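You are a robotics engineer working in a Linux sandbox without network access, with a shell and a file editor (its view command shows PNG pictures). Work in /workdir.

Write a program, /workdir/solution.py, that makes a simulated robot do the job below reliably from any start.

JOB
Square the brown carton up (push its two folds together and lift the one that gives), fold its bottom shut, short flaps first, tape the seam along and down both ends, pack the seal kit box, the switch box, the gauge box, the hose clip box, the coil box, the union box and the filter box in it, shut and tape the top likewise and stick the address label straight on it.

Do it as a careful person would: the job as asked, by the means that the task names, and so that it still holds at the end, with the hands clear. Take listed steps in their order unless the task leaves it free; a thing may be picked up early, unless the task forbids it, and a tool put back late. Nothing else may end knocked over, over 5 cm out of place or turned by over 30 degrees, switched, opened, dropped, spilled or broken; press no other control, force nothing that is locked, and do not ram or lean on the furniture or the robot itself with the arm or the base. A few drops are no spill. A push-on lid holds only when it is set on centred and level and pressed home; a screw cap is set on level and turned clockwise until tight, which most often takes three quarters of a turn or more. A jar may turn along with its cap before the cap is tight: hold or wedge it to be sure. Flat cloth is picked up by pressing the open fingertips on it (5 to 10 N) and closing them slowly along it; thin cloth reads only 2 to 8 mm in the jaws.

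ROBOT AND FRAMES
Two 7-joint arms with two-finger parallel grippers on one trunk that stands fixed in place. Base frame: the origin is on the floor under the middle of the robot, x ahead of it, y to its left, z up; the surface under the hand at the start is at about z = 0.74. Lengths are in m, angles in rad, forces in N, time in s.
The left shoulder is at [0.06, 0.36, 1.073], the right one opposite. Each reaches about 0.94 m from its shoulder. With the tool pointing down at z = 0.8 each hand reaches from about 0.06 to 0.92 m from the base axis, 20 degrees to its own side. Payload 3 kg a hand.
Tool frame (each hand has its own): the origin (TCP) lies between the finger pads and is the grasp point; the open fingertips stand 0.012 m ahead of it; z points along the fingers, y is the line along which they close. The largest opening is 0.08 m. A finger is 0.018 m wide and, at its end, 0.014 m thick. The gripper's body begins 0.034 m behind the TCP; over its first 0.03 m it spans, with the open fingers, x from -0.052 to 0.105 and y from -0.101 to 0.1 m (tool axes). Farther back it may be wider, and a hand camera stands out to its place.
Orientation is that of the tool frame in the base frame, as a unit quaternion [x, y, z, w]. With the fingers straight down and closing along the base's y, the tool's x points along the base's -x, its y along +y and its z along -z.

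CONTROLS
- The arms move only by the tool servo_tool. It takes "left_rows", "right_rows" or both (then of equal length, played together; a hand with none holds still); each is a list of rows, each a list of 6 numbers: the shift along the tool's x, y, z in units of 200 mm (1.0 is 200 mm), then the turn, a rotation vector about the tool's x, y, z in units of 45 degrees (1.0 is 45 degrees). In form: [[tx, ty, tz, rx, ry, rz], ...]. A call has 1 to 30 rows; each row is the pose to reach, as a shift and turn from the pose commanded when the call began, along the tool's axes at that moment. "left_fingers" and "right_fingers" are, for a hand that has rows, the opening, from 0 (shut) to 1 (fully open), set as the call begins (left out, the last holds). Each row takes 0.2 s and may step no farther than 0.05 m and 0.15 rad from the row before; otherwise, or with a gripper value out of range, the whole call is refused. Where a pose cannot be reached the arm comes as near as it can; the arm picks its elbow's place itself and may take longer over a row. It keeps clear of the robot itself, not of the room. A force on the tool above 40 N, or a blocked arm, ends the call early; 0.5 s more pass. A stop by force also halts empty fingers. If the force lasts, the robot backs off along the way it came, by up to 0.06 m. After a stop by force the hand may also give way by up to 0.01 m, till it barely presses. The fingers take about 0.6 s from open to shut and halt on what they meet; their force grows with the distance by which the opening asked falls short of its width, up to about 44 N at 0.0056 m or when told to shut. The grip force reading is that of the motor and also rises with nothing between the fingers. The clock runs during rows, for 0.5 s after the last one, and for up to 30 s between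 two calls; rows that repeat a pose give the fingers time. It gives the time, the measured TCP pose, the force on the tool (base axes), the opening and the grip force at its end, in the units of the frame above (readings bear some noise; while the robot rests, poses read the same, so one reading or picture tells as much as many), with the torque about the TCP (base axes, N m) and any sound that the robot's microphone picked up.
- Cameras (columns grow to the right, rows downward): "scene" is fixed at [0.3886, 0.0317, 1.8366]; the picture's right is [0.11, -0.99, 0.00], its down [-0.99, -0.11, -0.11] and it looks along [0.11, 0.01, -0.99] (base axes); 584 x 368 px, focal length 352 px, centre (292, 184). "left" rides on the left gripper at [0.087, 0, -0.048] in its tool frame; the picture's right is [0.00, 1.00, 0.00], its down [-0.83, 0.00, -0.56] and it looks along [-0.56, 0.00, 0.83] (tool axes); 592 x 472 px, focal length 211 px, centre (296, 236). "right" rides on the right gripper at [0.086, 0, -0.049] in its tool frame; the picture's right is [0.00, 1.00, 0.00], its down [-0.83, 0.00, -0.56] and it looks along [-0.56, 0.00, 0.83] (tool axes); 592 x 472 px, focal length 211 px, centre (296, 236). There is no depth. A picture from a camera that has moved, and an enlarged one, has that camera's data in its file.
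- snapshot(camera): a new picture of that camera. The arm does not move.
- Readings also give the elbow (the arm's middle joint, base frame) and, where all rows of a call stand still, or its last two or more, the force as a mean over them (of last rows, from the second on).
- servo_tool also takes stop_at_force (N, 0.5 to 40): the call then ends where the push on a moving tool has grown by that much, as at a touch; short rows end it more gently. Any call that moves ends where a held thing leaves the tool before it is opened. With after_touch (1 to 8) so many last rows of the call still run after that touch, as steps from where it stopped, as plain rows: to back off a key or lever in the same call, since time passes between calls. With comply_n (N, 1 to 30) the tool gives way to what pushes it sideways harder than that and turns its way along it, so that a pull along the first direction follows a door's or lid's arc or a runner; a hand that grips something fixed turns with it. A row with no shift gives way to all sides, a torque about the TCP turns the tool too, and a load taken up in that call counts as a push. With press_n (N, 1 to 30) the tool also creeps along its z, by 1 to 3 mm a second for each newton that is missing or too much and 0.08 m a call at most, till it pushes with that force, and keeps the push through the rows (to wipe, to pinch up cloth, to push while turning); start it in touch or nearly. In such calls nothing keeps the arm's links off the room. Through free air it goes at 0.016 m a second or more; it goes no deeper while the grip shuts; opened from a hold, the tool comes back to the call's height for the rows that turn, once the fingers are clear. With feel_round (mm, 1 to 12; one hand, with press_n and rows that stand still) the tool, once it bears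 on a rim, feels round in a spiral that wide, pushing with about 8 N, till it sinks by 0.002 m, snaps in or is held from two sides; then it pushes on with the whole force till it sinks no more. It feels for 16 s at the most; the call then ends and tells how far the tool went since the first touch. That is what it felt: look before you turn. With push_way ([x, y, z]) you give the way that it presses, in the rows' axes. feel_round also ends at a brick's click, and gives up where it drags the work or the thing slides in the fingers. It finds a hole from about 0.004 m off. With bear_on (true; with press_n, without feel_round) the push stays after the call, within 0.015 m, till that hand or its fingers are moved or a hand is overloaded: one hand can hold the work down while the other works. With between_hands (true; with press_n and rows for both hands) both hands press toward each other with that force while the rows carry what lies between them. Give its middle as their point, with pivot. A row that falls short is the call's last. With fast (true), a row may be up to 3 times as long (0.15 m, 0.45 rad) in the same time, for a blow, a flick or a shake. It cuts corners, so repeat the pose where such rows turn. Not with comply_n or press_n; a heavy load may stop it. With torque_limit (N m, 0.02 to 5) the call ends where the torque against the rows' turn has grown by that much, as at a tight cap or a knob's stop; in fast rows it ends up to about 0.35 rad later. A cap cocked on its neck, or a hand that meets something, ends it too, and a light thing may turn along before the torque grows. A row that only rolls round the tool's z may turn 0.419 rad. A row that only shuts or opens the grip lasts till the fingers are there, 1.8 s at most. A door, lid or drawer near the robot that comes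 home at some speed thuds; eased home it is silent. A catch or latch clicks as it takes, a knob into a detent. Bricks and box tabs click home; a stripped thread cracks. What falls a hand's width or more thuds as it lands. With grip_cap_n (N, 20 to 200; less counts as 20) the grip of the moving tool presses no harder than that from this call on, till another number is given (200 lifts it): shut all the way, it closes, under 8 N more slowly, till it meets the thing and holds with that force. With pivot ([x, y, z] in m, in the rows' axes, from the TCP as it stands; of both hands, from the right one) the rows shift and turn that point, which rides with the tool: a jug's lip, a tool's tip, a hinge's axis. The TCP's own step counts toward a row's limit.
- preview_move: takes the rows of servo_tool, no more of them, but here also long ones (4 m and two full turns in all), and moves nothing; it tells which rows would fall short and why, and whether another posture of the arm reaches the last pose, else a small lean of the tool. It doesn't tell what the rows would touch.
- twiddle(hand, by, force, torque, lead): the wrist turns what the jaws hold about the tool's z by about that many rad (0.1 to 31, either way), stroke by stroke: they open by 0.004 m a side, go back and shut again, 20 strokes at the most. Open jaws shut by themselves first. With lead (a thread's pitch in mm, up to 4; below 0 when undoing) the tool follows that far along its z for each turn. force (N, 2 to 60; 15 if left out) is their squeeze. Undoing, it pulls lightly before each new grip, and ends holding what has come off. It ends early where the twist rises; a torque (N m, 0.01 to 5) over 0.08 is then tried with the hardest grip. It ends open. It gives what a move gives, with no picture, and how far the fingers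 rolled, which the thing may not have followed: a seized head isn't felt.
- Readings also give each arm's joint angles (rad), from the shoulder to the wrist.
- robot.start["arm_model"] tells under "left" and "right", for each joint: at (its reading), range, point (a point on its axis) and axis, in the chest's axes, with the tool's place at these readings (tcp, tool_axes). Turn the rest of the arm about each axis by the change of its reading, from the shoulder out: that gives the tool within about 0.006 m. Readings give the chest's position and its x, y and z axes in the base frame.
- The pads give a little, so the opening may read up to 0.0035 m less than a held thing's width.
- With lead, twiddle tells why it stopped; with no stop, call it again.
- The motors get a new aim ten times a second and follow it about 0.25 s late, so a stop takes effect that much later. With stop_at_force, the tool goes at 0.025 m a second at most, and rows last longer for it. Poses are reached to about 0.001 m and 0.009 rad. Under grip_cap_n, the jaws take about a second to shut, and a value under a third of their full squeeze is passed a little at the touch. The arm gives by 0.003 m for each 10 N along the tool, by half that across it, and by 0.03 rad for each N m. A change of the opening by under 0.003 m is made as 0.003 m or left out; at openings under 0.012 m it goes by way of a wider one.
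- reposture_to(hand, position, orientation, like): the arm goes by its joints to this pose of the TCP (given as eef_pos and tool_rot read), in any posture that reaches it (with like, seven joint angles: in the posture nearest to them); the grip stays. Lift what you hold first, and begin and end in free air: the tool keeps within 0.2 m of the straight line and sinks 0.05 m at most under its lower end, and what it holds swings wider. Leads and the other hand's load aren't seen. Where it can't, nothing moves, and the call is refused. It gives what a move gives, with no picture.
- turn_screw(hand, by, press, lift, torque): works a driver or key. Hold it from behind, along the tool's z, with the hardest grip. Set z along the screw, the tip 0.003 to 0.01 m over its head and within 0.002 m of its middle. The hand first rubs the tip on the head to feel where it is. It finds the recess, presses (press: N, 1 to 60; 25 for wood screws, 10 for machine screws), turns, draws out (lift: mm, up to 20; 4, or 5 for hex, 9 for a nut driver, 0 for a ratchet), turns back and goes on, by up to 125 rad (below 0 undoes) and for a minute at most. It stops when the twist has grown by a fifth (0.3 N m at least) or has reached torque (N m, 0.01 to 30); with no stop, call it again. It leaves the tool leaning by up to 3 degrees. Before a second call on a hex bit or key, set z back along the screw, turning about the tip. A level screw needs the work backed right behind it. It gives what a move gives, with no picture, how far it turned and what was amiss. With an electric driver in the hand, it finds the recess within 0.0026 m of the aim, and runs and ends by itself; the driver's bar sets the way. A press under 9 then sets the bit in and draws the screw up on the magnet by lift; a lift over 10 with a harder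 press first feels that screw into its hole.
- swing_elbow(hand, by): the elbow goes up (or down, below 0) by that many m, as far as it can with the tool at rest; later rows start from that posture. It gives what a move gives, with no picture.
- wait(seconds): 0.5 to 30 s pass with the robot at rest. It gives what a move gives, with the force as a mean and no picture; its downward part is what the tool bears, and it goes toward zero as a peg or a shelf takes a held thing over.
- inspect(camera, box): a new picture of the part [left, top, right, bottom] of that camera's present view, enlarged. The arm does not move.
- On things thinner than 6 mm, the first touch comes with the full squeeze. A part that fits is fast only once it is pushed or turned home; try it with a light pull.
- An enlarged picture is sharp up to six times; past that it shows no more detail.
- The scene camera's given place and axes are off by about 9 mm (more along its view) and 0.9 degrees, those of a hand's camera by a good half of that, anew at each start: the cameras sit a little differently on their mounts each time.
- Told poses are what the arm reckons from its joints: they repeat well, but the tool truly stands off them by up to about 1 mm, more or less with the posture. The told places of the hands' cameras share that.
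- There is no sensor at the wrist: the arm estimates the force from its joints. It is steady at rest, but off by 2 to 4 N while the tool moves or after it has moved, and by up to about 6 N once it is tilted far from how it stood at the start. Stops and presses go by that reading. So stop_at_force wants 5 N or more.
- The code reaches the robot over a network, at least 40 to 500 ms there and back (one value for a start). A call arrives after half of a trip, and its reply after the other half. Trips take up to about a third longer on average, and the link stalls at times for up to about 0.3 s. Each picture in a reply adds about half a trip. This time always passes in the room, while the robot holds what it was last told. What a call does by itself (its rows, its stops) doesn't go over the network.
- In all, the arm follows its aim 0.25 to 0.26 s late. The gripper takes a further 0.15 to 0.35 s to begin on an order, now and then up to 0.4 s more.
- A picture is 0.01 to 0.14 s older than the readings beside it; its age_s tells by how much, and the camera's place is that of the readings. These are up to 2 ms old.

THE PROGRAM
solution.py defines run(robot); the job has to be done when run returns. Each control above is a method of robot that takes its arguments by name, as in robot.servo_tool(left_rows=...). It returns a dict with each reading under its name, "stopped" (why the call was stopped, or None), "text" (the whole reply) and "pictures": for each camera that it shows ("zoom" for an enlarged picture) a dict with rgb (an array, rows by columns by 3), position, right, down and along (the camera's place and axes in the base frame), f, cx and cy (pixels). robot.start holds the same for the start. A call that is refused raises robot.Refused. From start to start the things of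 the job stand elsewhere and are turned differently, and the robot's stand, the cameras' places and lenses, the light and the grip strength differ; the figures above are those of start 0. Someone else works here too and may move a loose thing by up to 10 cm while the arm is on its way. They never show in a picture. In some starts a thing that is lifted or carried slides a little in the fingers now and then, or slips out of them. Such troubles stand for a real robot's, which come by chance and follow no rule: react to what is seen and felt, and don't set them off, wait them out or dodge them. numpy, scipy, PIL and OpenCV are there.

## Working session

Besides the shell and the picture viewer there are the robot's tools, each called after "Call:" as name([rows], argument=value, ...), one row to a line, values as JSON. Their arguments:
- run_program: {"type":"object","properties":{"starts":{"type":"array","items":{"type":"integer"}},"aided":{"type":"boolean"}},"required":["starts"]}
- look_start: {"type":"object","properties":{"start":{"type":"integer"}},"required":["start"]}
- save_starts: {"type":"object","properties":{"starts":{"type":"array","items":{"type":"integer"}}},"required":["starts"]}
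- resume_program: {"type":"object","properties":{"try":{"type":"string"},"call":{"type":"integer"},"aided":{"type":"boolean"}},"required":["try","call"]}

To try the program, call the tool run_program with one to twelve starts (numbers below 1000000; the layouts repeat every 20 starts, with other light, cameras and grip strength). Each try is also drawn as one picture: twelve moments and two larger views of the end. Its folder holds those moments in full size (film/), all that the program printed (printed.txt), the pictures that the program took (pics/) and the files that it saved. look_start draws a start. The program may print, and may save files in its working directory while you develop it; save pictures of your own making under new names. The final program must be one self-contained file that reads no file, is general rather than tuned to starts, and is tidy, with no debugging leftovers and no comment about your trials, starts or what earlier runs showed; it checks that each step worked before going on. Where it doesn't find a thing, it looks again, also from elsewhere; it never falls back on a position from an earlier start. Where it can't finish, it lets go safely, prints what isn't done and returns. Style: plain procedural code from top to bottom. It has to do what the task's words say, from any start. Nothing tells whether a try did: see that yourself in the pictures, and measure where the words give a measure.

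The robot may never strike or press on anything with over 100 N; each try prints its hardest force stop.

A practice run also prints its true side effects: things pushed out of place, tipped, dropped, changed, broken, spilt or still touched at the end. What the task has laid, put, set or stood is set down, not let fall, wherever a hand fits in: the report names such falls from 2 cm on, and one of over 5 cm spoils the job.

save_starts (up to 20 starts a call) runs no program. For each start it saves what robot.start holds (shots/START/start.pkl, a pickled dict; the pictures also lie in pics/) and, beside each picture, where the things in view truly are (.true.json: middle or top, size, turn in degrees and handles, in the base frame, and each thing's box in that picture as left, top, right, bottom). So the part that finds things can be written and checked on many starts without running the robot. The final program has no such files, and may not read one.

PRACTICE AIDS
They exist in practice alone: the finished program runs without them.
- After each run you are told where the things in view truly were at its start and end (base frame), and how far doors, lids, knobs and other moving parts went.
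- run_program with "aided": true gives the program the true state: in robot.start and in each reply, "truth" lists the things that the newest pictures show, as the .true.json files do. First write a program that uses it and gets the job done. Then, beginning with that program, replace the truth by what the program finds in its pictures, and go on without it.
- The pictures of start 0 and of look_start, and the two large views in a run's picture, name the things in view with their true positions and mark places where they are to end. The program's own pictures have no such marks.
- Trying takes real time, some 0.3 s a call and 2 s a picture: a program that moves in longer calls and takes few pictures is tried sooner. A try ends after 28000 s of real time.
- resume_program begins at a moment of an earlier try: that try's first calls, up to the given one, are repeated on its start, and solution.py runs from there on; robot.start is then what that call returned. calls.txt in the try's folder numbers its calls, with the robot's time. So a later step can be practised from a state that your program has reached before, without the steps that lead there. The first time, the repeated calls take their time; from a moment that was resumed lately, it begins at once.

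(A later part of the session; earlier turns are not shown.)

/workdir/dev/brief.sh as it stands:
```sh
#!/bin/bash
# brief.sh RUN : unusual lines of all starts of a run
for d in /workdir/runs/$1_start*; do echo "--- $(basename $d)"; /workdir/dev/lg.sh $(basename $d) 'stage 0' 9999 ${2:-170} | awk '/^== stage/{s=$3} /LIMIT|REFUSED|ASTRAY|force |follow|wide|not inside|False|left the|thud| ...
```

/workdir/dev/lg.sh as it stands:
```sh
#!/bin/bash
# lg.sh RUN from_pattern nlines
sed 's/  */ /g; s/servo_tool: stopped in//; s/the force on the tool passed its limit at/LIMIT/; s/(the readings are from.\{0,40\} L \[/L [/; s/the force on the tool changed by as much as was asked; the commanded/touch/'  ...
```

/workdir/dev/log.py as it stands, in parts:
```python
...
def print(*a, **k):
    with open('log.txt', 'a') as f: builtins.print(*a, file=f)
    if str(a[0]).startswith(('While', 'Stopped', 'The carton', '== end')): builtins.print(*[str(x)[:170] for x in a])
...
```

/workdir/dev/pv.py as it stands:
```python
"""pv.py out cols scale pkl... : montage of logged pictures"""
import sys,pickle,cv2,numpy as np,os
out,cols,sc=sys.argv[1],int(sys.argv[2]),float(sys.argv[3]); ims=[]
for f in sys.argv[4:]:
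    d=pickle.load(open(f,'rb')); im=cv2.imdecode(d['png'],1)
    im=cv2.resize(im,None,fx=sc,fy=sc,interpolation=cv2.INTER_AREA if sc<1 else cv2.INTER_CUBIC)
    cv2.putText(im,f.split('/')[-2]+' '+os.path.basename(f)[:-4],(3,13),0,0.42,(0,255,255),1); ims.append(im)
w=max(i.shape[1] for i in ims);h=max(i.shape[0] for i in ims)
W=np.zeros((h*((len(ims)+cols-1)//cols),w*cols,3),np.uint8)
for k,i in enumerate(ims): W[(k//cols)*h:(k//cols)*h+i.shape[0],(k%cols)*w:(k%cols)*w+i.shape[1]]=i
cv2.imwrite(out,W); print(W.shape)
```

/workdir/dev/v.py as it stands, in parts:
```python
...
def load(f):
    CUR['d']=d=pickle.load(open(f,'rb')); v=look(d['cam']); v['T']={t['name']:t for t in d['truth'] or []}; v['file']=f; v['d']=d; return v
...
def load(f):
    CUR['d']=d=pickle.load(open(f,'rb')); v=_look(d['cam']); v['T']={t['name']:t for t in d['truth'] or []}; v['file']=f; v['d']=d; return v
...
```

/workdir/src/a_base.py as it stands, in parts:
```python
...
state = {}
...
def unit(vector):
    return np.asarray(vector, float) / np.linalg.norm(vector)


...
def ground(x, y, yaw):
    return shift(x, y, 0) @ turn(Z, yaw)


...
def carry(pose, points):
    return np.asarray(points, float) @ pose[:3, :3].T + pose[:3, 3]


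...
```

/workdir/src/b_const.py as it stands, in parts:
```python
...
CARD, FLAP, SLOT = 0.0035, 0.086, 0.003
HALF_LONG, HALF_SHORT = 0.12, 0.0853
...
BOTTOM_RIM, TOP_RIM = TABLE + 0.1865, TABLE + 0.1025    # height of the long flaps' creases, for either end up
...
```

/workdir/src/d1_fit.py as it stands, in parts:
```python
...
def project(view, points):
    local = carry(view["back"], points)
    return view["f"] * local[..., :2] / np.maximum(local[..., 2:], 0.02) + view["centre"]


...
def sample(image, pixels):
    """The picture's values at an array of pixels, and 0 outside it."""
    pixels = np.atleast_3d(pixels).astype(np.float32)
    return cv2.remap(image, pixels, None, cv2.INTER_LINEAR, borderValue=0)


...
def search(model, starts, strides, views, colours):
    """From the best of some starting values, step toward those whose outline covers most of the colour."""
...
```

Call:
run_program(starts=[2,4,5,8,9,11], aided=true)

```text
start 2: the program ran to its end; ended at 990 s after 474 calls; force stops 0; side effects: none; picture: runs/089_start2/film.png
truly, at the start (base frame, m): brown carton middle [0.61, -0.165, 0.742], turned -90.0 degrees; seal kit box middle [0.75, 0.207, 0.752], turned 98.0 degrees; brown carton inside top [0.565, -0.165, 0.828], turned -90.0 degrees; switch box middle [0.662, 0.228, 0.754], turned 31.0 degrees; gauge box middle [0.791, 0.05, 0.758], turned -62.0 degrees; hose clip box middle [0.628, 0.133, 0.755], turned -119.0 degrees; coil box middle [0.621, 0.024, 0.76], turned 15.0 degrees; union box middle [0.802, -0.033, 0.753], turned -156.0 degrees; filter box middle [0.555, 0.226, 0.759], turned -21.0 degrees; address label middle [0.84, -0.45, 0.815], turned -90.0 degrees; brown carton back wall middle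 [0.61, -0.335, 0.752], turned to 178.0 degrees (shut 90.0, open 0.0); brown carton back bottom flap middle [0.516, -0.335, 0.752], turned to 0.0 degrees (shut 90.0, open 0.0); brown carton right bottom flap middle [0.52, -0.37, 0.745], turned to -0.0 degrees (shut 90.0, open 0.0); brown carton back top flap middle [0.704, -0.335, 0.752], turned to 0.0 degrees (shut 90.0, open 0.0); brown carton front bottom flap middle [0.516, -0.165, 0.742], turned to 0.0 degrees (shut 90.0, open 0.0); blue tape gun middle [0.629, -0.603, 0.769], turned 5.0 degrees
truly, at the end (base frame, m): brown carton middle [0.535, -0.167, 0.792], turned 165.0 degrees; address label middle [0.551, -0.126, 0.845], turned -105.0 degrees; brown carton front top flap middle [0.547, -0.125, 0.843], turned to 90.0 degrees (shut 90.0, open 0.0); brown carton back top flap middle [0.566, -0.04, 0.843], turned to 90.0 degrees (shut 90.0, open 0.0); brown carton right top flap middle [0.481, -0.062, 0.839], turned to 89.7 degrees (shut 90.0, open 0.0); brown carton back wall middle [0.578, 0.002, 0.792], turned to 91.1 degrees (shut 90.0, open 0.0); brown carton right wall middle [0.439, -0.051, 0.792], turned to 88.9 degrees (shut 90.0, open 0.0); brown carton left top flap middle [0.632, -0.104, 0.839], turned to 89.7 degrees (shut 90.0, open 0.0)
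truly, parts that move: brown carton back wall turns from 90 (shut) to 0 (open) degrees: 178 at the start, 45 to 178 on the way, 91.1 at the end; brown carton back bottom flap turns from 90 (shut) to 0 (open) degrees: 0 at the start, 0 to 90.3 on the way, 90 at the end; brown carton right bottom flap turns from 90 (shut) to 0 (open) degrees: -0 at the start, -0 to 146.8 on the way, 89.8 at the end; brown carton back top flap turns from 90 (shut) to 0 (open) degrees: 0 at the start, 0 to 90.3 on the way, 90 at the end; brown carton front bottom flap turns from 90 (shut) to 0 (open) degrees: 0 at the start, 0 to 90.3 on the way, 90 at the end; brown carton left bottom flap turns from 90 (shut) to 0 (open) degrees: 0 at the start, 0 to 147.6 on the way, 89.7 at the end; brown carton left wall turns from 90 (shut) to 0 (open) degrees: 2 at the start, 2 to 90.2 on the way, 88.9 at the end; brown carton left top flap turns from 90 (shut) to 0 (open) degrees: 0 at the start, 0 to 108.1 on the way, 89.7 at the end
While trying to pack the union box: stopped in row 13 (left hand): the held thing left the tool; the commanded pose is now the measured one.
The carton is packed, taped and labelled.
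== end: call 473 t=989

start 4: the program ran to its end; ended at 1028 s after 475 calls; force stops 0; side effects: none; picture: runs/089_start4/film.png
truly, at the start (base frame, m): brown carton middle [0.5, -0.016, 0.742], turned -95.0 degrees; seal kit box middle [0.465, 0.316, 0.752], turned 63.0 degrees; brown carton inside top [0.456, -0.012, 0.828], turned -95.0 degrees; switch box middle [0.785, 0.271, 0.754], turned 169.0 degrees; gauge box middle [0.638, 0.275, 0.758], turned -153.0 degrees; hose clip box middle [0.606, 0.169, 0.755], turned -90.0 degrees; coil box middle [0.518, 0.173, 0.76], turned -174.0 degrees; union box middle [0.765, 0.069, 0.753], turned -164.0 degrees; filter box middle [0.593, 0.367, 0.759], turned -102.0 degrees; address label middle [0.875, -0.305, 0.815], turned -85.0 degrees; brown carton back top flap middle [0.579, -0.193, 0.752], turned to 0.0 degrees (shut 90.0, open 0.0); brown carton front top flap middle [0.594, -0.024, 0.742], turned to 0.0 degrees (shut 90.0, open 0.0); brown carton right top flap middle [0.573, -0.227, 0.745], turned to -0.0 degrees (shut 90.0, open 0.0); brown carton left top flap middle [0.593, 0.012, 0.749], turned to 0.0 degrees (shut 90.0, open 0.0); brown carton back wall middle [0.486, -0.185, 0.752], turned to 178.0 degrees (shut 90.0, open 0.0); brown carton right wall middle [0.483, -0.22, 0.745], turned to 2.0 degrees (shut 90.0, open 0.0)
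truly, at the end (base frame, m): brown carton middle [0.543, -0.167, 0.792], turned 165.0 degrees; address label middle [0.875, -0.305, 0.815], turned -85.0 degrees; brown carton front top flap middle [0.554, -0.125, 0.843], turned to 90.1 degrees (shut 90.0, open 0.0); brown carton right top flap middle [0.486, -0.061, 0.839], turned to 89.9 degrees (shut 90.0, open 0.0); brown carton back top flap middle [0.57, -0.039, 0.843], turned to 90.1 degrees (shut 90.0, open 0.0); brown carton right wall middle [0.444, -0.051, 0.792], turned to 87.7 degrees (shut 90.0, open 0.0); brown carton back wall middle [0.581, 0.002, 0.792], turned to 92.3 degrees (shut 90.0, open 0.0)
truly, parts that move: brown carton back top flap turns from 90 (shut) to 0 (open) degrees: 0 at the start, -0.2 to 90.3 on the way, 90.1 at the end; brown carton front top flap turns from 90 (shut) to 0 (open) degrees: 0 at the start, -0.7 to 90.3 on the way, 90.1 at the end; brown carton right top flap turns from 90 (shut) to 0 (open) degrees: -0 at the start, -0 to 105.8 on the way, 89.9 at the end; brown carton left top flap turns from 90 (shut) to 0 (open) degrees: 0 at the start, 0 to 106.8 on the way, 89.9 at the end; brown carton back wall turns from 90 (shut) to 0 (open) degrees: 178 at the start, 45.2 to 178 on the way, 92.3 at the end; brown carton right wall turns from 90 (shut) to 0 (open) degrees: 2 at the start, 2 to 134.8 on the way, 87.7 at the end; brown carton left wall turns from 90 (shut) to 0 (open) degrees: 2 at the start, 2 to 90.1 on the way, 87.7 at the end; brown carton back bottom flap turns from 90 (shut) to 0 (open) degrees: 0 at the start, 0 to 90.2 on the way, 90 at the end
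While trying to pack the coil box: the coil box is no longer where it was seen.
While trying to bring the carton into place: the left arm cannot reach its place.
While trying to bring the carton into place: the left arm cannot reach its place.
While trying to bring the carton into place: the left arm cannot reach its place.
While trying to bring the carton into place: the left arm cannot reach its place.
Traceback (most recent call last):
  File "solution.py", line 1705, in run
    stage()
    ~~~~~^^
  File "solution.py", line 1805, in stage
    fn()
    ~~^^
  File "solution.py", line 1679, in stick_label
    work_at("stick the label on", taping_spot(TOP_RIM) @ turn(Z, LABEL_YAW - TAPING_YAW), TOP_RIM, lay_label, see_label_on_carton)
    ~~~~~~~^^^^^^^^^^^^^^^^^^^^^^^^^^^^^^^^^^^^^^^^^^^^^^^^^^^^^^^^^^^^^^^^^^^^^^^^^^^^^^^^^^^^^^^^^^^^^^^^^^^^^^^^^^^^^^^^^^^^^^^
  File "solution.py", line 1589, in work_at
    carry_out(task, lambda: action(place_carton(goal, rim)), lambda: see_carton({state["lie"]: state["carton"]}) and done())
    ~~~~~~~~~^^^^^^^^^^^^^^^^^^^^^^^^^^^^^^^^^^^^^^^^^^^^^^^^^^^^^^^^^^^^^^^^^^^^^^^^^^^^^^^^^^^^^^^^^^^^^^^^^^^^^^^^^^^^^^^
  File "solution.py", line 1556, in carry_out
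    step()
    ~~~~^^
  File "solution.py", line 1589, in <lambda>
    carry_out(task, lambda: action(place_carton(goal, rim)), lambda: see_carton({state["lie"]: state["carton"]}) and done())
                                   ~~~~~~~~~~~~^^^^^^^^^^^
  File "solution.py", line 1583, in place_carton
    carry_out("bring the carton into place", step, lambda: see_carton({state["lie"]: goal}) and stands_at(goal))
    ~~~~~~~~~^^^^^^^^^^^^^^^^^^^^^^^^^^^^^^^^^^^^^^^^^^^^^^^^^^^^^^^^^^^^^^^^^^^^^^^^^^^^^^^^^^^^^^^^^^^^^^^^^^^
  File "solution.py", line 1562, in carry_out
    raise GivenUp(f"could not {task}")
<run_path>.GivenUp: could not bring the carton into place
Stopped: could not bring the carton into place. Not done: sticking the label on.
== end: call 475 t=1022

start 5: the program ran to its end; ended at 1248 s after 502 calls; force stops 0; side effects: none; picture: runs/089_start5/film.png
truly, at the start (base frame, m): brown carton middle [0.46, -0.065, 0.742], turned -90.0 degrees; seal kit box middle [0.53, 0.313, 0.752], turned 8.0 degrees; brown carton inside top [0.415, -0.065, 0.828], turned -90.0 degrees; switch box middle [0.654, -0.008, 0.754], turned 39.0 degrees; gauge box middle [0.53, 0.219, 0.758], turned 173.0 degrees; hose clip box middle [0.605, 0.105, 0.755], turned -10.0 degrees; coil box middle [0.437, 0.332, 0.76], turned -108.0 degrees; union box middle [0.675, 0.224, 0.753], turned 45.0 degrees; filter box middle [0.347, 0.246, 0.759], turned 71.0 degrees; address label middle [0.69, -0.35, 0.815], turned -90.0 degrees; brown carton back top flap middle [0.554, -0.235, 0.752], turned to 0.0 degrees (shut 90.0, open 0.0); brown carton front top flap middle [0.554, -0.065, 0.742], turned to 0.0 degrees (shut 90.0, open 0.0); brown carton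 right top flap middle [0.55, -0.27, 0.745], turned to -0.0 degrees (shut 90.0, open 0.0); brown carton left top flap middle [0.55, -0.03, 0.749], turned to 0.0 degrees (shut 90.0, open 0.0); brown carton back wall middle [0.46, -0.235, 0.752], turned to 178.0 degrees (shut 90.0, open 0.0); leaflet middle [0.819, -0.01, 0.873], turned -90.0 degrees
truly, at the end (base frame, m): brown carton middle [0.47, -0.126, 0.792], turned 165.0 degrees; address label middle [0.486, -0.083, 0.845], turned -104.0 degrees; brown carton right top flap middle [0.415, -0.021, 0.839], turned to 89.7 degrees (shut 90.0, open 0.0); brown carton back top flap middle [0.501, 0.001, 0.843], turned to 90.0 degrees (shut 90.0, open 0.0); brown carton back wall middle [0.512, 0.043, 0.792], turned to 91.0 degrees (shut 90.0, open 0.0); brown carton right wall middle [0.373, -0.01, 0.792], turned to 89.0 degrees (shut 90.0, open 0.0); brown carton front top flap middle [0.481, -0.084, 0.843], turned to 90.0 degrees (shut 90.0, open 0.0); blue tape gun middle [0.482, -0.498, 0.769], turned 5.0 degrees; brown carton left top flap middle [0.567, -0.062, 0.839], turned to 89.7 degrees (shut 90.0, open 0.0)
truly, parts that move: brown carton back top flap turns from 90 (shut) to 0 (open) degrees: 0 at the start, 0 to 90.3 on the way, 90 at the end; brown carton front top flap turns from 90 (shut) to 0 (open) degrees: 0 at the start, -0.2 to 90.3 on the way, 90 at the end; brown carton right top flap turns from 90 (shut) to 0 (open) degrees: -0 at the start, -0 to 106.1 on the way, 89.7 at the end; brown carton left top flap turns from 90 (shut) to 0 (open) degrees: 0 at the start, 0 to 106.4 on the way, 89.7 at the end; brown carton back wall turns from 90 (shut) to 0 (open) degrees: 178 at the start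, 45.5 to 178 on the way, 91 at the end; brown carton back bottom flap turns from 90 (shut) to 0 (open) degrees: 0 at the start, 0 to 90.3 on the way, 90 at the end; brown carton front bottom flap turns from 90 (shut) to 0 (open) degrees: 0 at the start, 0 to 90.3 on the way, 90 at the end; brown carton left bottom flap turns from 90 (shut) to 0 (open) degrees: 0 at the start, 0 to 148.1 on the way, 89.7 at the end
The carton is packed, taped and labelled.
== end: call 501 t=1245

start 8: the program ran to its end; ended at 1002 s after 447 calls; force stops 0; side effects: none; picture: runs/089_start8/film.png
truly, at the start (base frame, m): brown carton middle [0.537, -0.027, 0.742], turned -102.0 degrees; seal kit box middle [0.461, 0.292, 0.752], turned -93.0 degrees; brown carton inside top [0.493, -0.017, 0.828], turned -102.0 degrees; switch box middle [0.456, 0.179, 0.754], turned -129.0 degrees; gauge box middle [0.656, 0.237, 0.758], turned 117.0 degrees; hose clip box middle [0.547, 0.16, 0.755], turned -55.0 degrees; coil box middle [0.556, 0.396, 0.76], turned -80.0 degrees; union box middle [0.713, 0.131, 0.753], turned -15.0 degrees; filter box middle [0.542, 0.257, 0.759], turned -127.0 degrees; address label middle [0.751, -0.283, 0.815], turned -82.0 degrees; brown carton back wall middle [0.501, -0.193, 0.752], turned to 178.0 degrees (shut 90.0, open 0.0); brown carton left wall middle [0.544, 0.008, 0.749], turned to 2.0 degrees (shut 90.0, open 0.0); brown carton back top flap middle [0.592, -0.213, 0.752], turned to 0.0 degrees (shut 90.0, open 0.0); brown carton back bottom flap middle [0.409, -0.173, 0.752], turned to 0.0 degrees (shut 90.0, open 0.0); brown carton front top flap middle [0.629, -0.047, 0.742], turned to 0.0 degrees (shut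 90.0, open 0.0); brown carton front bottom flap middle [0.445, -0.007, 0.742], turned to 0.0 degrees (shut 90.0, open 0.0)
truly, at the end (base frame, m): brown carton middle [0.534, -0.167, 0.792], turned 165.0 degrees; address label middle [0.55, -0.124, 0.845], turned -105.0 degrees; brown carton right top flap middle [0.478, -0.061, 0.839], turned to 89.7 degrees (shut 90.0, open 0.0); brown carton front top flap middle [0.545, -0.125, 0.843], turned to 90.0 degrees (shut 90.0, open 0.0); brown carton back top flap middle [0.563, -0.039, 0.843], turned to 90.0 degrees (shut 90.0, open 0.0); blue tape gun middle [0.532, -0.451, 0.769], turned 5.0 degrees; brown carton right wall middle [0.436, -0.051, 0.792], turned to 88.6 degrees (shut 90.0, open 0.0)
truly, parts that move: brown carton back wall turns from 90 (shut) to 0 (open) degrees: 178 at the start, 45.4 to 178 on the way, 91.4 at the end; brown carton left wall turns from 90 (shut) to 0 (open) degrees: 2 at the start, 2 to 90.2 on the way, 88.6 at the end; brown carton back top flap turns from 90 (shut) to 0 (open) degrees: 0 at the start, -0.1 to 90.3 on the way, 90 at the end; brown carton back bottom flap turns from 90 (shut) to 0 (open) degrees: 0 at the start, 0 to 90.3 on the way, 90 at the end; brown carton front top flap turns from 90 (shut) to 0 (open) degrees: 0 at the start, -1.5 to 90.3 on the way, 90 at the end; brown carton front bottom flap turns from 90 (shut) to 0 (open) degrees: 0 at the start, -0.1 to 90.3 on the way, 90 at the end; brown carton left top flap turns from 90 (shut) to 0 (open) degrees: 0 at the start, 0 to 106.8 on the way, 89.7 at the end; brown carton left bottom flap turns from 90 (shut) to 0 (open) degrees: 0 at the start, 0 to 148.5 on the way, 89.7 at the end
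The carton is packed, taped and labelled.
== end: call 446 t=1000

start 9: the program ran to its end; ended at 966 s after 422 calls; force stops 0; side effects: none; picture: runs/089_start9/film.png
truly, at the start (base frame, m): brown carton middle [0.557, -0.121, 0.742], turned -101.0 degrees; seal kit box middle [0.653, 0.191, 0.752], turned 39.0 degrees; brown carton inside top [0.513, -0.112, 0.828], turned -101.0 degrees; switch box middle [0.478, 0.105, 0.754], turned 164.0 degrees; gauge box middle [0.766, 0.204, 0.758], turned 38.0 degrees; hose clip box middle [0.727, 0.046, 0.755], turned -37.0 degrees; coil box middle [0.704, 0.328, 0.76], turned -95.0 degrees; union box middle [0.633, 0.076, 0.753], turned 42.0 degrees; filter box middle [0.462, 0.199, 0.759], turned 154.0 degrees; address label middle [0.821, -0.4, 0.815], turned -115.0 degrees; brown carton back wall middle [0.523, -0.287, 0.752], turned to 178.0 degrees (shut 90.0, open 0.0); brown carton back top flap middle [0.615, -0.306, 0.752], turned to 0.0 degrees (shut 90.0, open 0.0); brown carton right wall middle [0.516, -0.322, 0.745], turned to 2.0 degrees (shut 90.0, open 0.0); brown carton back bottom flap middle [0.431, -0.269, 0.752], turned to 0.0 degrees (shut 90.0, open 0.0); brown carton right top flap middle [0.604, -0.34, 0.745], turned to -0.0 degrees (shut 90.0, open 0.0); brown carton right bottom flap middle [0.428, -0.304, 0.745], turned to -0.0 degrees (shut 90.0, open 0.0)
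truly, at the end (base frame, m): brown carton middle [0.537, -0.168, 0.792], turned 165.0 degrees; address label middle [0.821, -0.4, 0.815], turned -115.0 degrees; brown carton front top flap middle [0.548, -0.126, 0.843], turned to 90.1 degrees (shut 90.0, open 0.0); brown carton right top flap middle [0.482, -0.063, 0.839], turned to 89.9 degrees (shut 90.0, open 0.0); brown carton back top flap middle [0.569, -0.042, 0.843], turned to 90.1 degrees (shut 90.0, open 0.0); brown carton right wall middle [0.441, -0.052, 0.792], turned to 89.3 degrees (shut 90.0, open 0.0); brown carton back wall middle [0.58, 0.0, 0.792], turned to 90.7 degrees (shut 90.0, open 0.0)
truly, parts that move: brown carton back wall turns from 90 (shut) to 0 (open) degrees: 178 at the start, 45.3 to 178 on the way, 90.7 at the end; brown carton back top flap turns from 90 (shut) to 0 (open) degrees: 0 at the start, 0 to 90.3 on the way, 90.1 at the end; brown carton right wall turns from 90 (shut) to 0 (open) degrees: 2 at the start, 2 to 134.7 on the way, 89.3 at the end; brown carton back bottom flap turns from 90 (shut) to 0 (open) degrees: 0 at the start, 0 to 90.3 on the way, 90 at the end; brown carton right top flap turns from 90 (shut) to 0 (open) degrees: -0 at the start, -0 to 107.5 on the way, 89.9 at the end; brown carton right bottom flap turns from 90 (shut) to 0 (open) degrees: -0 at the start, -0 to 144.3 on the way, 89.7 at the end; brown carton front top flap turns from 90 (shut) to 0 (open) degrees: 0 at the start, -0.7 to 90.3 on the way, 90.1 at the end; brown carton front bottom flap turns from 90 (shut) to 0 (open) degrees: 0 at the start, 0 to 90.3 on the way, 90 at the end
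While trying to bring the carton into place: the left arm cannot reach its place.
While trying to bring the carton into place: the left arm cannot reach its place.
While trying to bring the carton into place: the left arm cannot reach its place.
While trying to bring the carton into place: the left arm cannot reach its place.
Traceback (most recent call last):
  File "solution.py", line 1705, in run
    stage()
    ~~~~~^^
  File "solution.py", line 1805, in stage
    fn()
    ~~^^
  File "solution.py", line 1679, in stick_label
    work_at("stick the label on", taping_spot(TOP_RIM) @ turn(Z, LABEL_YAW - TAPING_YAW), TOP_RIM, lay_label, see_label_on_carton)
    ~~~~~~~^^^^^^^^^^^^^^^^^^^^^^^^^^^^^^^^^^^^^^^^^^^^^^^^^^^^^^^^^^^^^^^^^^^^^^^^^^^^^^^^^^^^^^^^^^^^^^^^^^^^^^^^^^^^^^^^^^^^^^^
  File "solution.py", line 1589, in work_at
    carry_out(task, lambda: action(place_carton(goal, rim)), lambda: see_carton({state["lie"]: state["carton"]}) and done())
    ~~~~~~~~~^^^^^^^^^^^^^^^^^^^^^^^^^^^^^^^^^^^^^^^^^^^^^^^^^^^^^^^^^^^^^^^^^^^^^^^^^^^^^^^^^^^^^^^^^^^^^^^^^^^^^^^^^^^^^^^
  File "solution.py", line 1556, in carry_out
    step()
    ~~~~^^
  File "solution.py", line 1589, in <lambda>
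    carry_out(task, lambda: action(place_carton(goal, rim)), lambda: see_carton({state["lie"]: state["carton"]}) and done())
                                   ~~~~~~~~~~~~^^^^^^^^^^^
  File "solution.py", line 1583, in place_carton
    carry_out("bring the carton into place", step, lambda: see_carton({state["lie"]: goal}) and stands_at(goal))
    ~~~~~~~~~^^^^^^^^^^^^^^^^^^^^^^^^^^^^^^^^^^^^^^^^^^^^^^^^^^^^^^^^^^^^^^^^^^^^^^^^^^^^^^^^^^^^^^^^^^^^^^^^^^^
  File "solution.py", line 1562, in carry_out
    raise GivenUp(f"could not {task}")
<run_path>.GivenUp: could not bring the carton into place
Stopped: could not bring the carton into place. Not done: sticking the label on.
== end: call 422 t=960

start 11: the program ran to its end; ended at 1655 s after 716 calls; force stops 0; side effects: none; picture: runs/089_start11/film.png
truly, at the start (base frame, m): brown carton middle [0.37, -0.113, 0.742], turned -87.0 degrees; seal kit box middle [0.348, 0.323, 0.752], turned -45.0 degrees; brown carton inside top [0.325, -0.115, 0.828], turned -87.0 degrees; switch box middle [0.574, 0.227, 0.754], turned 92.0 degrees; gauge box middle [0.492, 0.09, 0.758], turned 74.0 degrees; hose clip box middle [0.652, -0.037, 0.755], turned 90.0 degrees; coil box middle [0.461, 0.299, 0.76], turned 30.0 degrees; union box middle [0.608, 0.084, 0.753], turned -85.0 degrees; filter box middle [0.412, 0.169, 0.759], turned -16.0 degrees; address label middle [0.737, -0.365, 0.815], turned -82.0 degrees; brown carton back top flap middle [0.471, -0.279, 0.752], turned to 0.0 degrees (shut 90.0, open 0.0); brown carton front top flap middle [0.463, -0.109, 0.742], turned to 0.0 degrees (shut 90.0, open 0.0); brown carton back wall middle [0.377, -0.283, 0.752], turned to 178.0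 degrees (shut 90.0, open 0.0); brown carton left top flap middle [0.458, -0.074, 0.749], turned to 0.0 degrees (shut 90.0, open 0.0); brown carton left wall middle [0.368, -0.078, 0.749], turned to 2.0 degrees (shut 90.0, open 0.0); brown carton back bottom flap middle [0.283, -0.287, 0.752], turned to 0.0 degrees (shut 90.0, open 0.0)
truly, at the end (base frame, m): brown carton middle [0.484, -0.163, 0.792], turned 164.0 degrees; address label middle [0.501, -0.124, 0.845], turned -105.0 degrees; brown carton front top flap middle [0.495, -0.121, 0.843], turned to 90.0 degrees (shut 90.0, open 0.0); brown carton right top flap middle [0.43, -0.057, 0.839], turned to 89.8 degrees (shut 90.0, open 0.0); brown carton back top flap middle [0.517, -0.036, 0.843], turned to 90.0 degrees (shut 90.0, open 0.0); brown carton back wall middle [0.529, 0.005, 0.792], turned to 90.6 degrees (shut 90.0, open 0.0); brown carton right wall middle [0.389, -0.046, 0.792], turned to 89.4 degrees (shut 90.0, open 0.0)
truly, parts that move: brown carton back top flap turns from 90 (shut) to 0 (open) degrees: 0 at the start, 0 to 90.3 on the way, 90 at the end; brown carton front top flap turns from 90 (shut) to 0 (open) degrees: 0 at the start, -0.8 to 90.3 on the way, 90 at the end; brown carton back wall turns from 90 (shut) to 0 (open) degrees: 178 at the start, 45 to 178 on the way, 90.6 at the end; brown carton left top flap turns from 90 (shut) to 0 (open) degrees: 0 at the start, 0 to 107.5 on the way, 89.8 at the end; brown carton left wall turns from 90 (shut) to 0 (open) degrees: 2 at the start, 2 to 89.8 on the way, 89.4 at the end; brown carton back bottom flap turns from 90 (shut) to 0 (open) degrees: 0 at the start, 0 to 90.3 on the way, 90 at the end; brown carton front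 bottom flap turns from 90 (shut) to 0 (open) degrees: 0 at the start, 0 to 90.3 on the way, 90 at the end; brown carton left bottom flap turns from 90 (shut) to 0 (open) degrees: 0 at the start, 0 to 145.8 on the way, 89.7 at the end
While trying to pack the union box: the fingers did not close on the union box.
The carton is packed, taped and labelled.
== end: call 715 t=1653
```

```bash
cd /workdir && dev/brief.sh 089
```

```text
--- 089_start11
2:  call 55 force left 30 at [0.3656, 0.0145, 0.7547]
5:  tape False
5:  tape False
5:  tape False
5:  tape False
7:  not inside union box
10:  REFUSED reposture_to right [ 0.507 -0.226 1.055]
--- 089_start2
7:  call 290 t=598  row 13 (left hand): the held thing left the tool; the commanded pose is now the measured L [0.5016, 0.0537, 0.8882] [1.1, 0.6, 0.7] R [0.4499, -0.4499, 1
7:  not inside union box
10:  REFUSED reposture_to right [ 0.557 -0.229 1.055]
--- 089_start4
5:  gun tilt 2.0
5:  gun tilt 1.8
5:  gun tilt 1.8
7:  not inside coil box
9:  gun tilt 11.2
9:  gun tilt 11.0
9:  call 390 force left 29 at [0.522, -0.0069, 0.8588]
9:  gun tilt 10.7
9:  call 392 force left 29 at [0.5221, -0.007, 0.8588]
9:  call 393 force left 30 at [0.5222, -0.007, 0.8588]
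9:  call 394 force left 31 at [0.5223, -0.007, 0.8588]
9:  call 395 force left 29 at [0.5223, -0.007, 0.8588]
9:  call 396 force left 28 at [0.5224, -0.007, 0.8588]
9:  call 397 force left 28 at [0.527, -0.0064, 0.8589]
--- 089_start5
9:  call 433 force left 32 at [0.4641, 0.0352, 0.8587]
9:  call 435 force left 32 at [0.4641, 0.0352, 0.8587]
9:  call 436 force left 31 at [0.4642, 0.0352, 0.8587]
9:  call 437 force left 32 at [0.4643, 0.0352, 0.8587]
9:  call 438 force left 31 at [0.4644, 0.0352, 0.8587]
9:  call 439 force left 32 at [0.4646, 0.0352, 0.8587]
9:  call 440 force left 32 at [0.4656, 0.0359, 0.8589]
9:  call 441 force left 32 at [0.4656, 0.0359, 0.8589]
9:  call 442 force left 32 at [0.4657, 0.0358, 0.8589]
9:  call 443 force left 33 at [0.4657, 0.0358, 0.8589]
10:  REFUSED reposture_to right [ 0.492 -0.186 1.055]
--- 089_start8
10:  REFUSED reposture_to right [ 0.556 -0.227 1.055]
--- 089_start9
9:  call 380 force left 28 at [0.5226, -0.0119, 0.8585]
9:  call 383 force left 28 at [0.5227, -0.0119, 0.8585]
```

```bash
cd /workdir && dev/lg.sh 089_start11 'stage 5' 30 150; ls runs/089_start11 | grep seetape | tr '\n' ' '; f=($(ls runs/089_start11/*seetape*)); python3 dev/pv.py /tmp/a.png 3 0.75 ${f[0]} ${f[1]} ${f[2]} ${f[12]} ${f[13]} ${f[14]}
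```

```text
== stage 5 taping the bottom: call 122 t=295
 gun [ 0.388 -0.578 4.931] err [ 1.4 -0.1] -0.1
 call 143 t=336  row 6 (right hand): touch L [0.4753, -0.2181, 0.9408] [-0.1, -0.2, 0.7] R [0.6856, -0.105, 1.1175] [-4.0, 4.3, -3.4]
 call 158 t=391  row 5 (right hand): touch L [0.532, -0.103, 0.9435] [0.2, -2.1, -0.6] R [0.4423, -0.5724, 0.7667] [-2.7, 2.0, -1.3]
 carton bottom up [ 0.551 -0.178 29.671] rack 89.3 [90. 90. 90. 90.] share 0.88 err [ 42.7 -77.5] -0.3
 tape False
 gun [ 0.389 -0.577 4.658] err [ 0.8 -0.3] -0.3
 call 191 t=451  row 8 (right hand): touch L [0.4808, -0.2182, 0.941] [-1.0, -1.9, 1.0] R [0.6864, -0.099, 1.116] [-4.9, 6.4, 0.7]
 call 206 t=505  row 5 (right hand): touch L [0.535, -0.1025, 0.9433] [-1.5, 0.2, 1.4] R [0.4429, -0.5726, 0.7673] [-3.5, 2.5, 1.4]
 carton bottom up [ 0.556 -0.177 30.7 ] rack 89.3 [90. 90. 90. 90.] share 0.91 err [ 44.7 -76.6] -0.3
 tape False
 gun [ 0.388 -0.577 4.645] err [1.5 0.5] -0.4
 call 240 t=566  row 6 (right hand): touch L [0.4876, -0.2184, 0.9409] [-0.9, -0.1, 1.4] R [0.6899, -0.0959, 1.1175] [-4.1, 7.3, -0.2]
 call 255 t=620  row 5 (right hand): touch L [0.5393, -0.1015, 0.9437] [-1.3, -1.1, 2.9] R [0.4424, -0.572, 0.767] [-0.7, 2.8, -2.7]
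 carton bottom up [ 0.561 -0.175 31.671] rack 89.1 [90. 90. 90. 90.] share 0.92 err [ 46.3 -75.3] -0.3
 tape False
 carton bottom up [ 0.545 -0.179 27.627] rack 89.2 [90. 90. 90. 90.] share 0.89 err [ 40.8 -78.4] -0.4
 gun [ 0.387 -0.577 4.497] err [ 1.2 -0.4] -0.5
 call 301 t=712  row 4 (right hand): touch L [0.4751, -0.2174, 0.941] [0.8, -0.5, 1.2] R [0.6832, -0.1058, 1.1187] [-4.7, 5.2, -3.0]
 call 316 t=766  row 5 (right hand): touch L [0.5314, -0.1048, 0.9434] [-0.6, -2.2, 1.0] R [0.4414, -0.5727, 0.7675] [-1.8, 2.7, -1.9]
 carton bottom up [ 0.551 -0.178 28.774] rack 89.4 [90. 90. 90. 90.] share 0.88 err [ 42.4 -77.3] -0.2
 tape False
 gun [ 0.388 -0.577 4.061] err [ 1. -0.3] 0.1
 call 349 t=827  row 7 (right hand): touch L [0.4822, -0.2171, 0.9412] [-1.0, -1.5, 1.1] R [0.6907, -0.1033, 1.1166] [-4.0, 4.5, -2.4]
 call 364 t=881  row 5 (right hand): touch L [0.5364, -0.1037, 0.9434] [-1.2, -0.9, 0.9] R [0.4399, -0.5726, 0.7678] [-4.4, 1.8, 2.7]
 carton bottom up [ 0.556 -0.177 29.505] rack 89.6 [90. 90. 90. 90.] share 0.88 err [ 43.5 -77.5] -0.5
 tape True
== stage 6 turning the carton over: call 376 t=901
 carton bottom up [ 0.481 -0.18 -0.435] rack 89.5 [89. 84. 87. 88.] share 0.90 err [ 0.5 -87.5] -0.4
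 carton on end [ 0.481 -0.183 -0.877] rack 90.6 [ 1. -1. 1. 1.] share 0.88 err [ 0.3 -87.9] -0.9
 carton upright [ 0.482 -0.18 -26.779] rack 90.7 [-0. -0. 0. 2.] share 0.88 err [-36.3 -78.9] -0.8
v166_seetape_left.pkl v167_seetape_right.pkl v169_seetape_left.pkl v214_seetape_left.pkl v215_seetape_right.pkl v217_seetape_left.pkl v263_seetape_left.pkl v264_seetape_right.pkl v266_seetape_left.pkl v324_seetape_left.pkl v325_seetape_right.pkl v327_seetape_left.pkl v372_seetape_left.pkl v373_seetape_right.pkl v375_seetape_left.pkl v659_seetape_left.pkl v660_seetape_right.pkl v662_seetape_left.pkl (708, 1332, 3)
```

View /tmp/a.png

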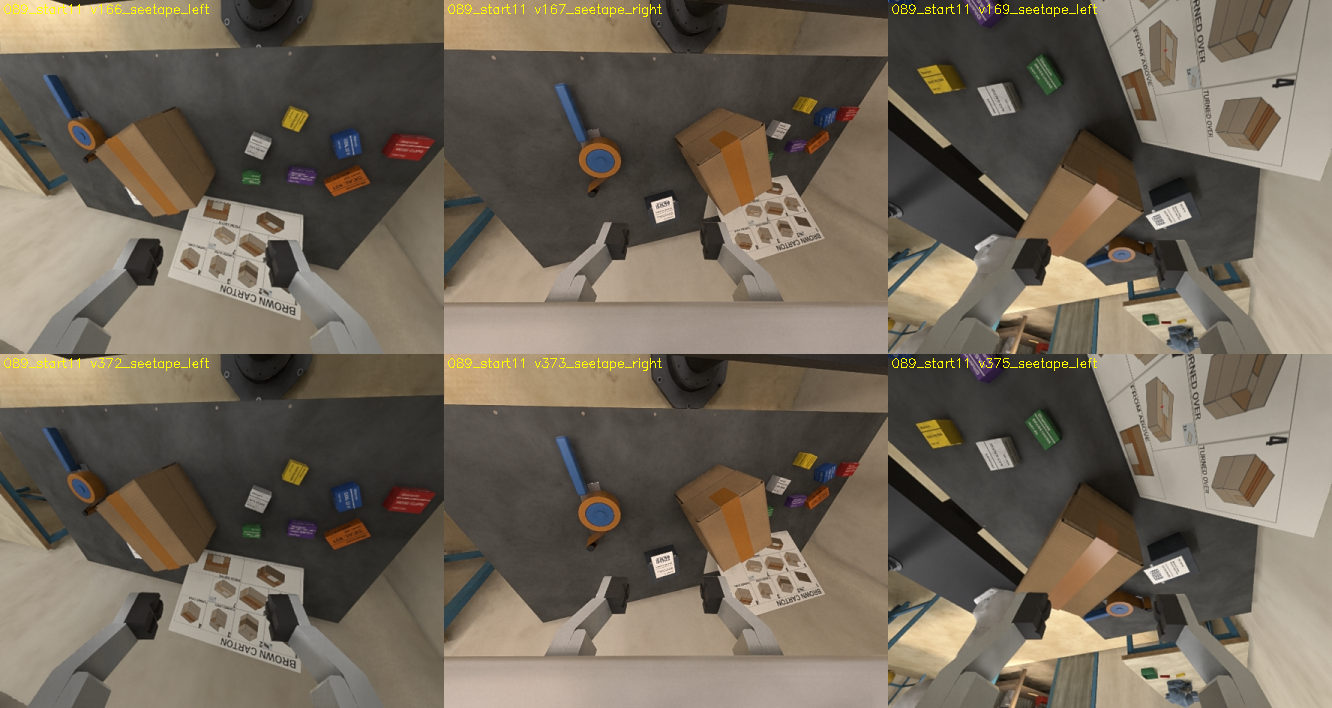

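```bash
cd /workdir && cat dev/v.py | head -40; sed -n 1,75p src/d1_fit.py
```

```text
"""offline harness: exec the sources, feed logged pictures"""
import pickle,types,time,sys,json,glob,os
os.chdir('/workdir')
for f in ('a_base','b_const','c_steps','d1_fit','d2_see','e_job'):
    if os.path.exists('src/%s.py'%f): exec(compile(open('src/%s.py'%f).read(),f,'exec'))
np.set_printoptions(precision=4,suppress=True,linewidth=190)
def reset():
    begin(types.SimpleNamespace(start=pickle.load(open('/workdir/shots/6/start.pkl','rb'))))
    state.update(greys={},mounts={h:np.eye(4) for h in HANDS},edge=0.25,side=0.6)
reset()
CUR={}
def call(control,**a):
    d=CUR['d']; return {'pictures':{d['cam']:{**d,'rgb':cv2.imdecode(d['png'],1)[...,::-1]}}}
def pose_of(h): return CUR['d']['hands'][h] if CUR else np.eye(4)
def opening(h): return CUR['d']['gaps'][h]
def load(f):
    CUR['d']=d=pickle.load(open(f,'rb')); v=look(d['cam']); v['T']={t['name']:t for t in d['truth'] or []}; v['file']=f; v['d']=d; return v
def files(run,pat='*'): return [f for f in sorted(glob.glob('runs/%s/v*_%s_*.pkl'%(run,pat))) if 'scene' not in f]
def draw(view,parts=None,colours=None,reach=3,sc=2,im=None):
    if im is None:
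        im=np.clip(view['rgb'][...,::-1]*62*(0.6+0.4*view['free'][...,None]),0,255).astype(np.uint8)
        im=cv2.resize(im,None,fx=sc,fy=sc,interpolation=cv2.INTER_CUBIC)
        cv2.putText(im,'/'.join(view['file'].split('/')[-2:])[:-4],(3,13),0,0.45,(0,255,255),1)
    if parts is not None:
        w,n=outline(view,parts)
        P=lambda p:tuple(int(x) for x in np.round((p+0.5)*sc-0.5))
        for p in project(view,w@np.vstack(parts)): cv2.circle(im,P(p),1,(0,0,255),-1)
        if colours:
            for p in match_edges(view,parts,colours,reach)[2]: cv2.circle(im,P(p),1,(0,255,0),-1)
    return im
def show(ims,cols=2,sc=1,out='/tmp/m.png'):
    w=max(i.shape[1] for i in ims);h=max(i.shape[0] for i in ims)
    W=np.zeros((h*((len(ims)+cols-1)//cols),w*cols,3),np.uint8)
    for k,i in enumerate(ims): W[(k//cols)*h:(k//cols)*h+i.shape[0],(k%cols)*w:(k%cols)*w+i.shape[1]]=i
    cv2.imwrite(out,cv2.resize(W,None,fx=sc,fy=sc,interpolation=cv2.INTER_AREA))
sys.path.insert(0,'/workdir/dev')
from layouts import things as layout_things
def replay(run):
    """make look() consume the logged pictures of a run in order"""
    global look,travel,views_round


# ---------------------------------------------------------------- pictures

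# Hue, its spread and the least saturation, once the table's grey has been made neutral.
COLOURS = {"card": (30, 6, 0.27), "tape": (29, 7, 0.57), "orange": (21, 6, 0.55), "purple": (267, 22, 0.2),
           "red": (0, 12, 0.4), "blue": (220, 16, 0.38), "green": (125, 35, 0.22), "yellow": (49, 9, 0.5)}


def project(view, points):
    local = carry(view["back"], points)
    return view["f"] * local[..., :2] / np.maximum(local[..., 2:], 0.02) + view["centre"]


def on_level(view, pixel, height):
    """The point at a given height that a pixel shows."""
    camera = np.linalg.inv(view["back"])
    ray = camera[:3, :3] @ np.r_[(pixel - view["centre"]) / view["f"], 1]
    return camera[:3, 3] + ray * (height - camera[2, 3]) / min(ray[2], -0.01)


def sample(image, pixels):
    """The picture's values at an array of pixels, and 0 outside it."""
    pixels = np.atleast_3d(pixels).astype(np.float32)
    return cv2.remap(image, pixels, None, cv2.INTER_LINEAR, borderValue=0)


def silhouette(view, parts):
    """A mask of what convex parts, each given by its corners, cover in a picture."""
    mask = np.zeros(view["rgb"].shape[:2], np.uint8)
    for part in parts:
        corners = np.clip(16 * project(view, part), -1e6, 1e6).astype(np.int32)
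        cv2.fillConvexPoly(mask, cv2.convexHull(corners), 1, cv2.LINE_8, 4)
    return mask


def table_grey(rgb):
    pixels = rgb[120:280, 100:500].reshape(-1, 3)
    grey = pixels[pixels.min(axis=1) > 0.7 * pixels.max(axis=1)]
    return np.median(grey[grey.sum(axis=1) <= np.percentile(grey.sum(axis=1), 60)], axis=0)


def look(hand):
    """A picture from a hand's camera, with its colours balanced and the hand itself masked out."""
    picture = call("snapshot", camera=hand)["pictures"][hand]
    rgb = cv2.GaussianBlur(picture["rgb"].astype(np.float32), (0, 0), 0.7)
    if hand not in state["greys"]:
        state["greys"][hand] = table_grey(rgb)
    camera = tool(picture["position"], picture["along"], picture["right"]) @ state["mounts"][hand]
    view = {"hand": hand, "back": np.linalg.inv(camera), "f": picture["f"], "maps": {},
            "centre": np.array([picture["cx"], picture["cy"]]) - 0.5, "rgb": rgb / state["greys"][hand]}
    view["hsv"] = cv2.cvtColor(view["rgb"], cv2.COLOR_RGB2HSV)
    fingers = [[[x, side * (opening(hand) / 2 + y), z] for x in (-0.016, 0.017)
                for y, z in ((-0.006, 0.018), (0.021, 0.018), (-0.004, -0.04), (0.05, -0.04))] for side in (1, -1)]
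    view["free"] = 1.0 - silhouette(view, carry(pose_of(hand), fingers)).astype(np.float32)
    view["free"][int(picture["cy"] + 0.6 * picture["f"]):] = 0
    return view


def likeness(view, colours):
    """For each pixel, from 1 (has one of these colours) to -1 (has none); 0 where the hand hides it."""
    if colours not in view["maps"]:
        hue, saturation, value = cv2.split(view["hsv"])
        margins = []
        for colour in colours.split():
            if colour in COLOURS:
                middle, spread, least = COLOURS[colour]
                margins.append(np.minimum(3 - 3 * np.abs(wrap(hue - middle)) / spread, 20 * (saturation - least)))
            else:
                bright = {"white": 4 * (value - 1.5), "dark": 5 * (1.5 - value), "grey": 1}[colour]
                margins.append(np.minimum(20 * (0.2 - saturation), bright))
        view["maps"][colours] = (np.clip(np.max(margins, axis=0), -1, 1) * view["free"]).astype(np.float32)
    return view["maps"][colours]
```

```bash
cd /workdir && cat > dev/tp.py <<'E'
exec(open('/workdir/dev/v.py').read())
import re
def metrics(views,carton,rim):
    top=rim+CARD; out=[]
    strips = [(Z, [[x, y, top] for x in np.linspace(-0.105, 0.105, 15)]) for y in (0,)]
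    strips += [(end * X, [[end * (HALF_LONG + CARD), 0, top - z] for z in np.linspace(0.012, 0.032, 6)]) for end in (1, -1)]
    for normal,points in strips:
        best=[]
        for view in views:
            facing = unit(carry(np.linalg.inv(view["back"] @ carton), [0, 0, 0]) - points[0]) @ normal
            l,m,r=(sample(view["hsv"][..., 1] * view["free"],project(view, carry(carton, np.add(points, y * Y)))[None])[0] for y in (0.055, 0.007 if normal is Z else 0, -0.055))
            if facing>0.15: best.append((np.percentile(m-np.maximum(np.maximum(l,r),0.38),20),np.median(l),np.median(m),np.median(r),facing))
        out.append('%.2f (%.2f %.2f %.2f f%.2f)'%max(best) if best else '-')
    return out
for d in sorted(glob.glob('runs/0[89]*'))+sorted(glob.glob('runs/1*')):
    fs=sorted(glob.glob(d+'/*seetape*'))
    if not fs or (len(sys.argv)>1 and not any(a in d for a in sys.argv[1:])): continue
    st=pickle.load(open(sorted(glob.glob(d+'/state*.pkl'))[-1],'rb'))['state']; state.update(mounts=st['mounts'],greys=st['greys'])
    L=open(d+'/log.txt').read().split('\n'); poses=[]
    for i,l in enumerate(L):
        if l.strip().startswith('tape'):
            p=[x for x in L[:i] if x.strip().startswith('carton')][-1]; poses.append((ground(*map(float,re.search(r'\[(.*?)\]',p).group(1).split())),BOTTOM_RIM if 'bottom' in p else TOP_RIM,l.split()[-1]))
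    for k,(C,rim,res) in enumerate(poses):
        print(d[5:],'B' if rim==BOTTOM_RIM else 'T',res[0],*metrics([load(f) for f in fs[3*k:3*k+3]],C,rim),sep=' | ')
E
python3 dev/tp.py
```

```text
082_start1 | B | T | 0.33 (0.42 0.76 0.42 f0.70) | 0.11 (0.50 0.62 0.49 f0.49) | 0.39 (0.44 0.84 0.44 f0.58)
082_start1 | T | T | 0.34 (0.43 0.77 0.42 f0.80) | 0.31 (0.50 0.83 0.49 f0.41) | 0.39 (0.42 0.82 0.42 f0.50)
082_start10 | B | T | 0.31 (0.39 0.71 0.40 f0.68) | 0.21 (0.49 0.71 0.49 f0.51) | 0.35 (0.39 0.76 0.40 f0.56)
082_start10 | T | T | 0.30 (0.40 0.72 0.40 f0.80) | 0.30 (0.49 0.81 0.48 f0.42) | 0.34 (0.39 0.74 0.39 f0.40)
082_start3 | B | T | 0.29 (0.39 0.70 0.39 f0.70) | 0.19 (0.46 0.68 0.48 f0.49) | 0.32 (0.42 0.75 0.43 f0.60)
082_start3 | T | T | 0.29 (0.40 0.70 0.39 f0.80) | 0.25 (0.49 0.75 0.49 f0.42) | 0.34 (0.42 0.77 0.40 f0.50)
089_start11 | B | F | 0.32 (0.40 0.73 0.39 f0.71) | 0.10 (0.49 0.60 0.50 f0.52) | 0.36 (0.41 0.78 0.42 f0.59)
089_start11 | B | F | 0.31 (0.39 0.72 0.39 f0.71) | 0.10 (0.49 0.60 0.49 f0.52) | 0.36 (0.39 0.77 0.40 f0.60)
089_start11 | B | F | 0.32 (0.40 0.73 0.39 f0.70) | 0.10 (0.48 0.60 0.49 f0.53) | 0.36 (0.40 0.79 0.42 f0.62)
089_start11 | B | F | 0.32 (0.39 0.72 0.39 f0.71) | 0.09 (0.49 0.61 0.51 f0.51) | 0.36 (0.40 0.77 0.40 f0.58)
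089_start11 | B | T | 0.32 (0.40 0.72 0.40 f0.71) | 0.10 (0.49 0.60 0.49 f0.52) | 0.36 (0.40 0.78 0.41 f0.59)
089_start11 | T | T | 0.29 (0.40 0.71 0.40 f0.71) | 0.29 (0.50 0.81 0.51 f0.42) | 0.34 (0.40 0.75 0.40 f0.41)
089_start2 | B | T | 0.30 (0.38 0.69 0.38 f0.62) | 0.27 (0.48 0.77 0.50 f0.50) | 0.32 (0.42 0.75 0.43 f0.49)
089_start2 | T | T | 0.31 (0.39 0.71 0.38 f0.71) | 0.27 (0.50 0.78 0.48 f0.42) | 0.33 (0.42 0.75 0.41 f0.42)
089_start4 | B | T | 0.31 (0.39 0.71 0.39 f0.72) | 0.24 (0.48 0.74 0.49 f0.50) | 0.32 (0.44 0.76 0.43 f0.53)
089_start4 | T | T | 0.32 (0.39 0.72 0.39 f0.81) | 0.31 (0.51 0.83 0.48 f0.44) | 0.34 (0.42 0.76 0.40 f0.48)
089_start5 | B | T | 0.32 (0.40 0.73 0.40 f0.67) | 0.17 (0.51 0.68 0.50 f0.49) | 0.36 (0.40 0.77 0.40 f0.56)
089_start5 | T | T | 0.32 (0.42 0.75 0.40 f0.79) | 0.30 (0.51 0.83 0.50 f0.40) | 0.36 (0.39 0.77 0.40 f0.39)
089_start8 | B | T | 0.32 (0.40 0.73 0.40 f0.70) | 0.21 (0.48 0.71 0.47 f0.50) | 0.35 (0.41 0.78 0.42 f0.60)
089_start8 | T | T | 0.32 (0.41 0.74 0.40 f0.79) | 0.29 (0.48 0.79 0.49 f0.41) | 0.39 (0.39 0.79 0.40 f0.51)
089_start9 | B | T | 0.26 (0.40 0.67 0.39 f0.61) | 0.29 (0.50 0.82 0.52 f0.50) | 0.32 (0.44 0.76 0.44 f0.55)
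089_start9 | T | T | 0.28 (0.40 0.70 0.40 f0.70) | 0.26 (0.52 0.79 0.51 f0.43) | 0.34 (0.42 0.77 0.40 f0.47)
```

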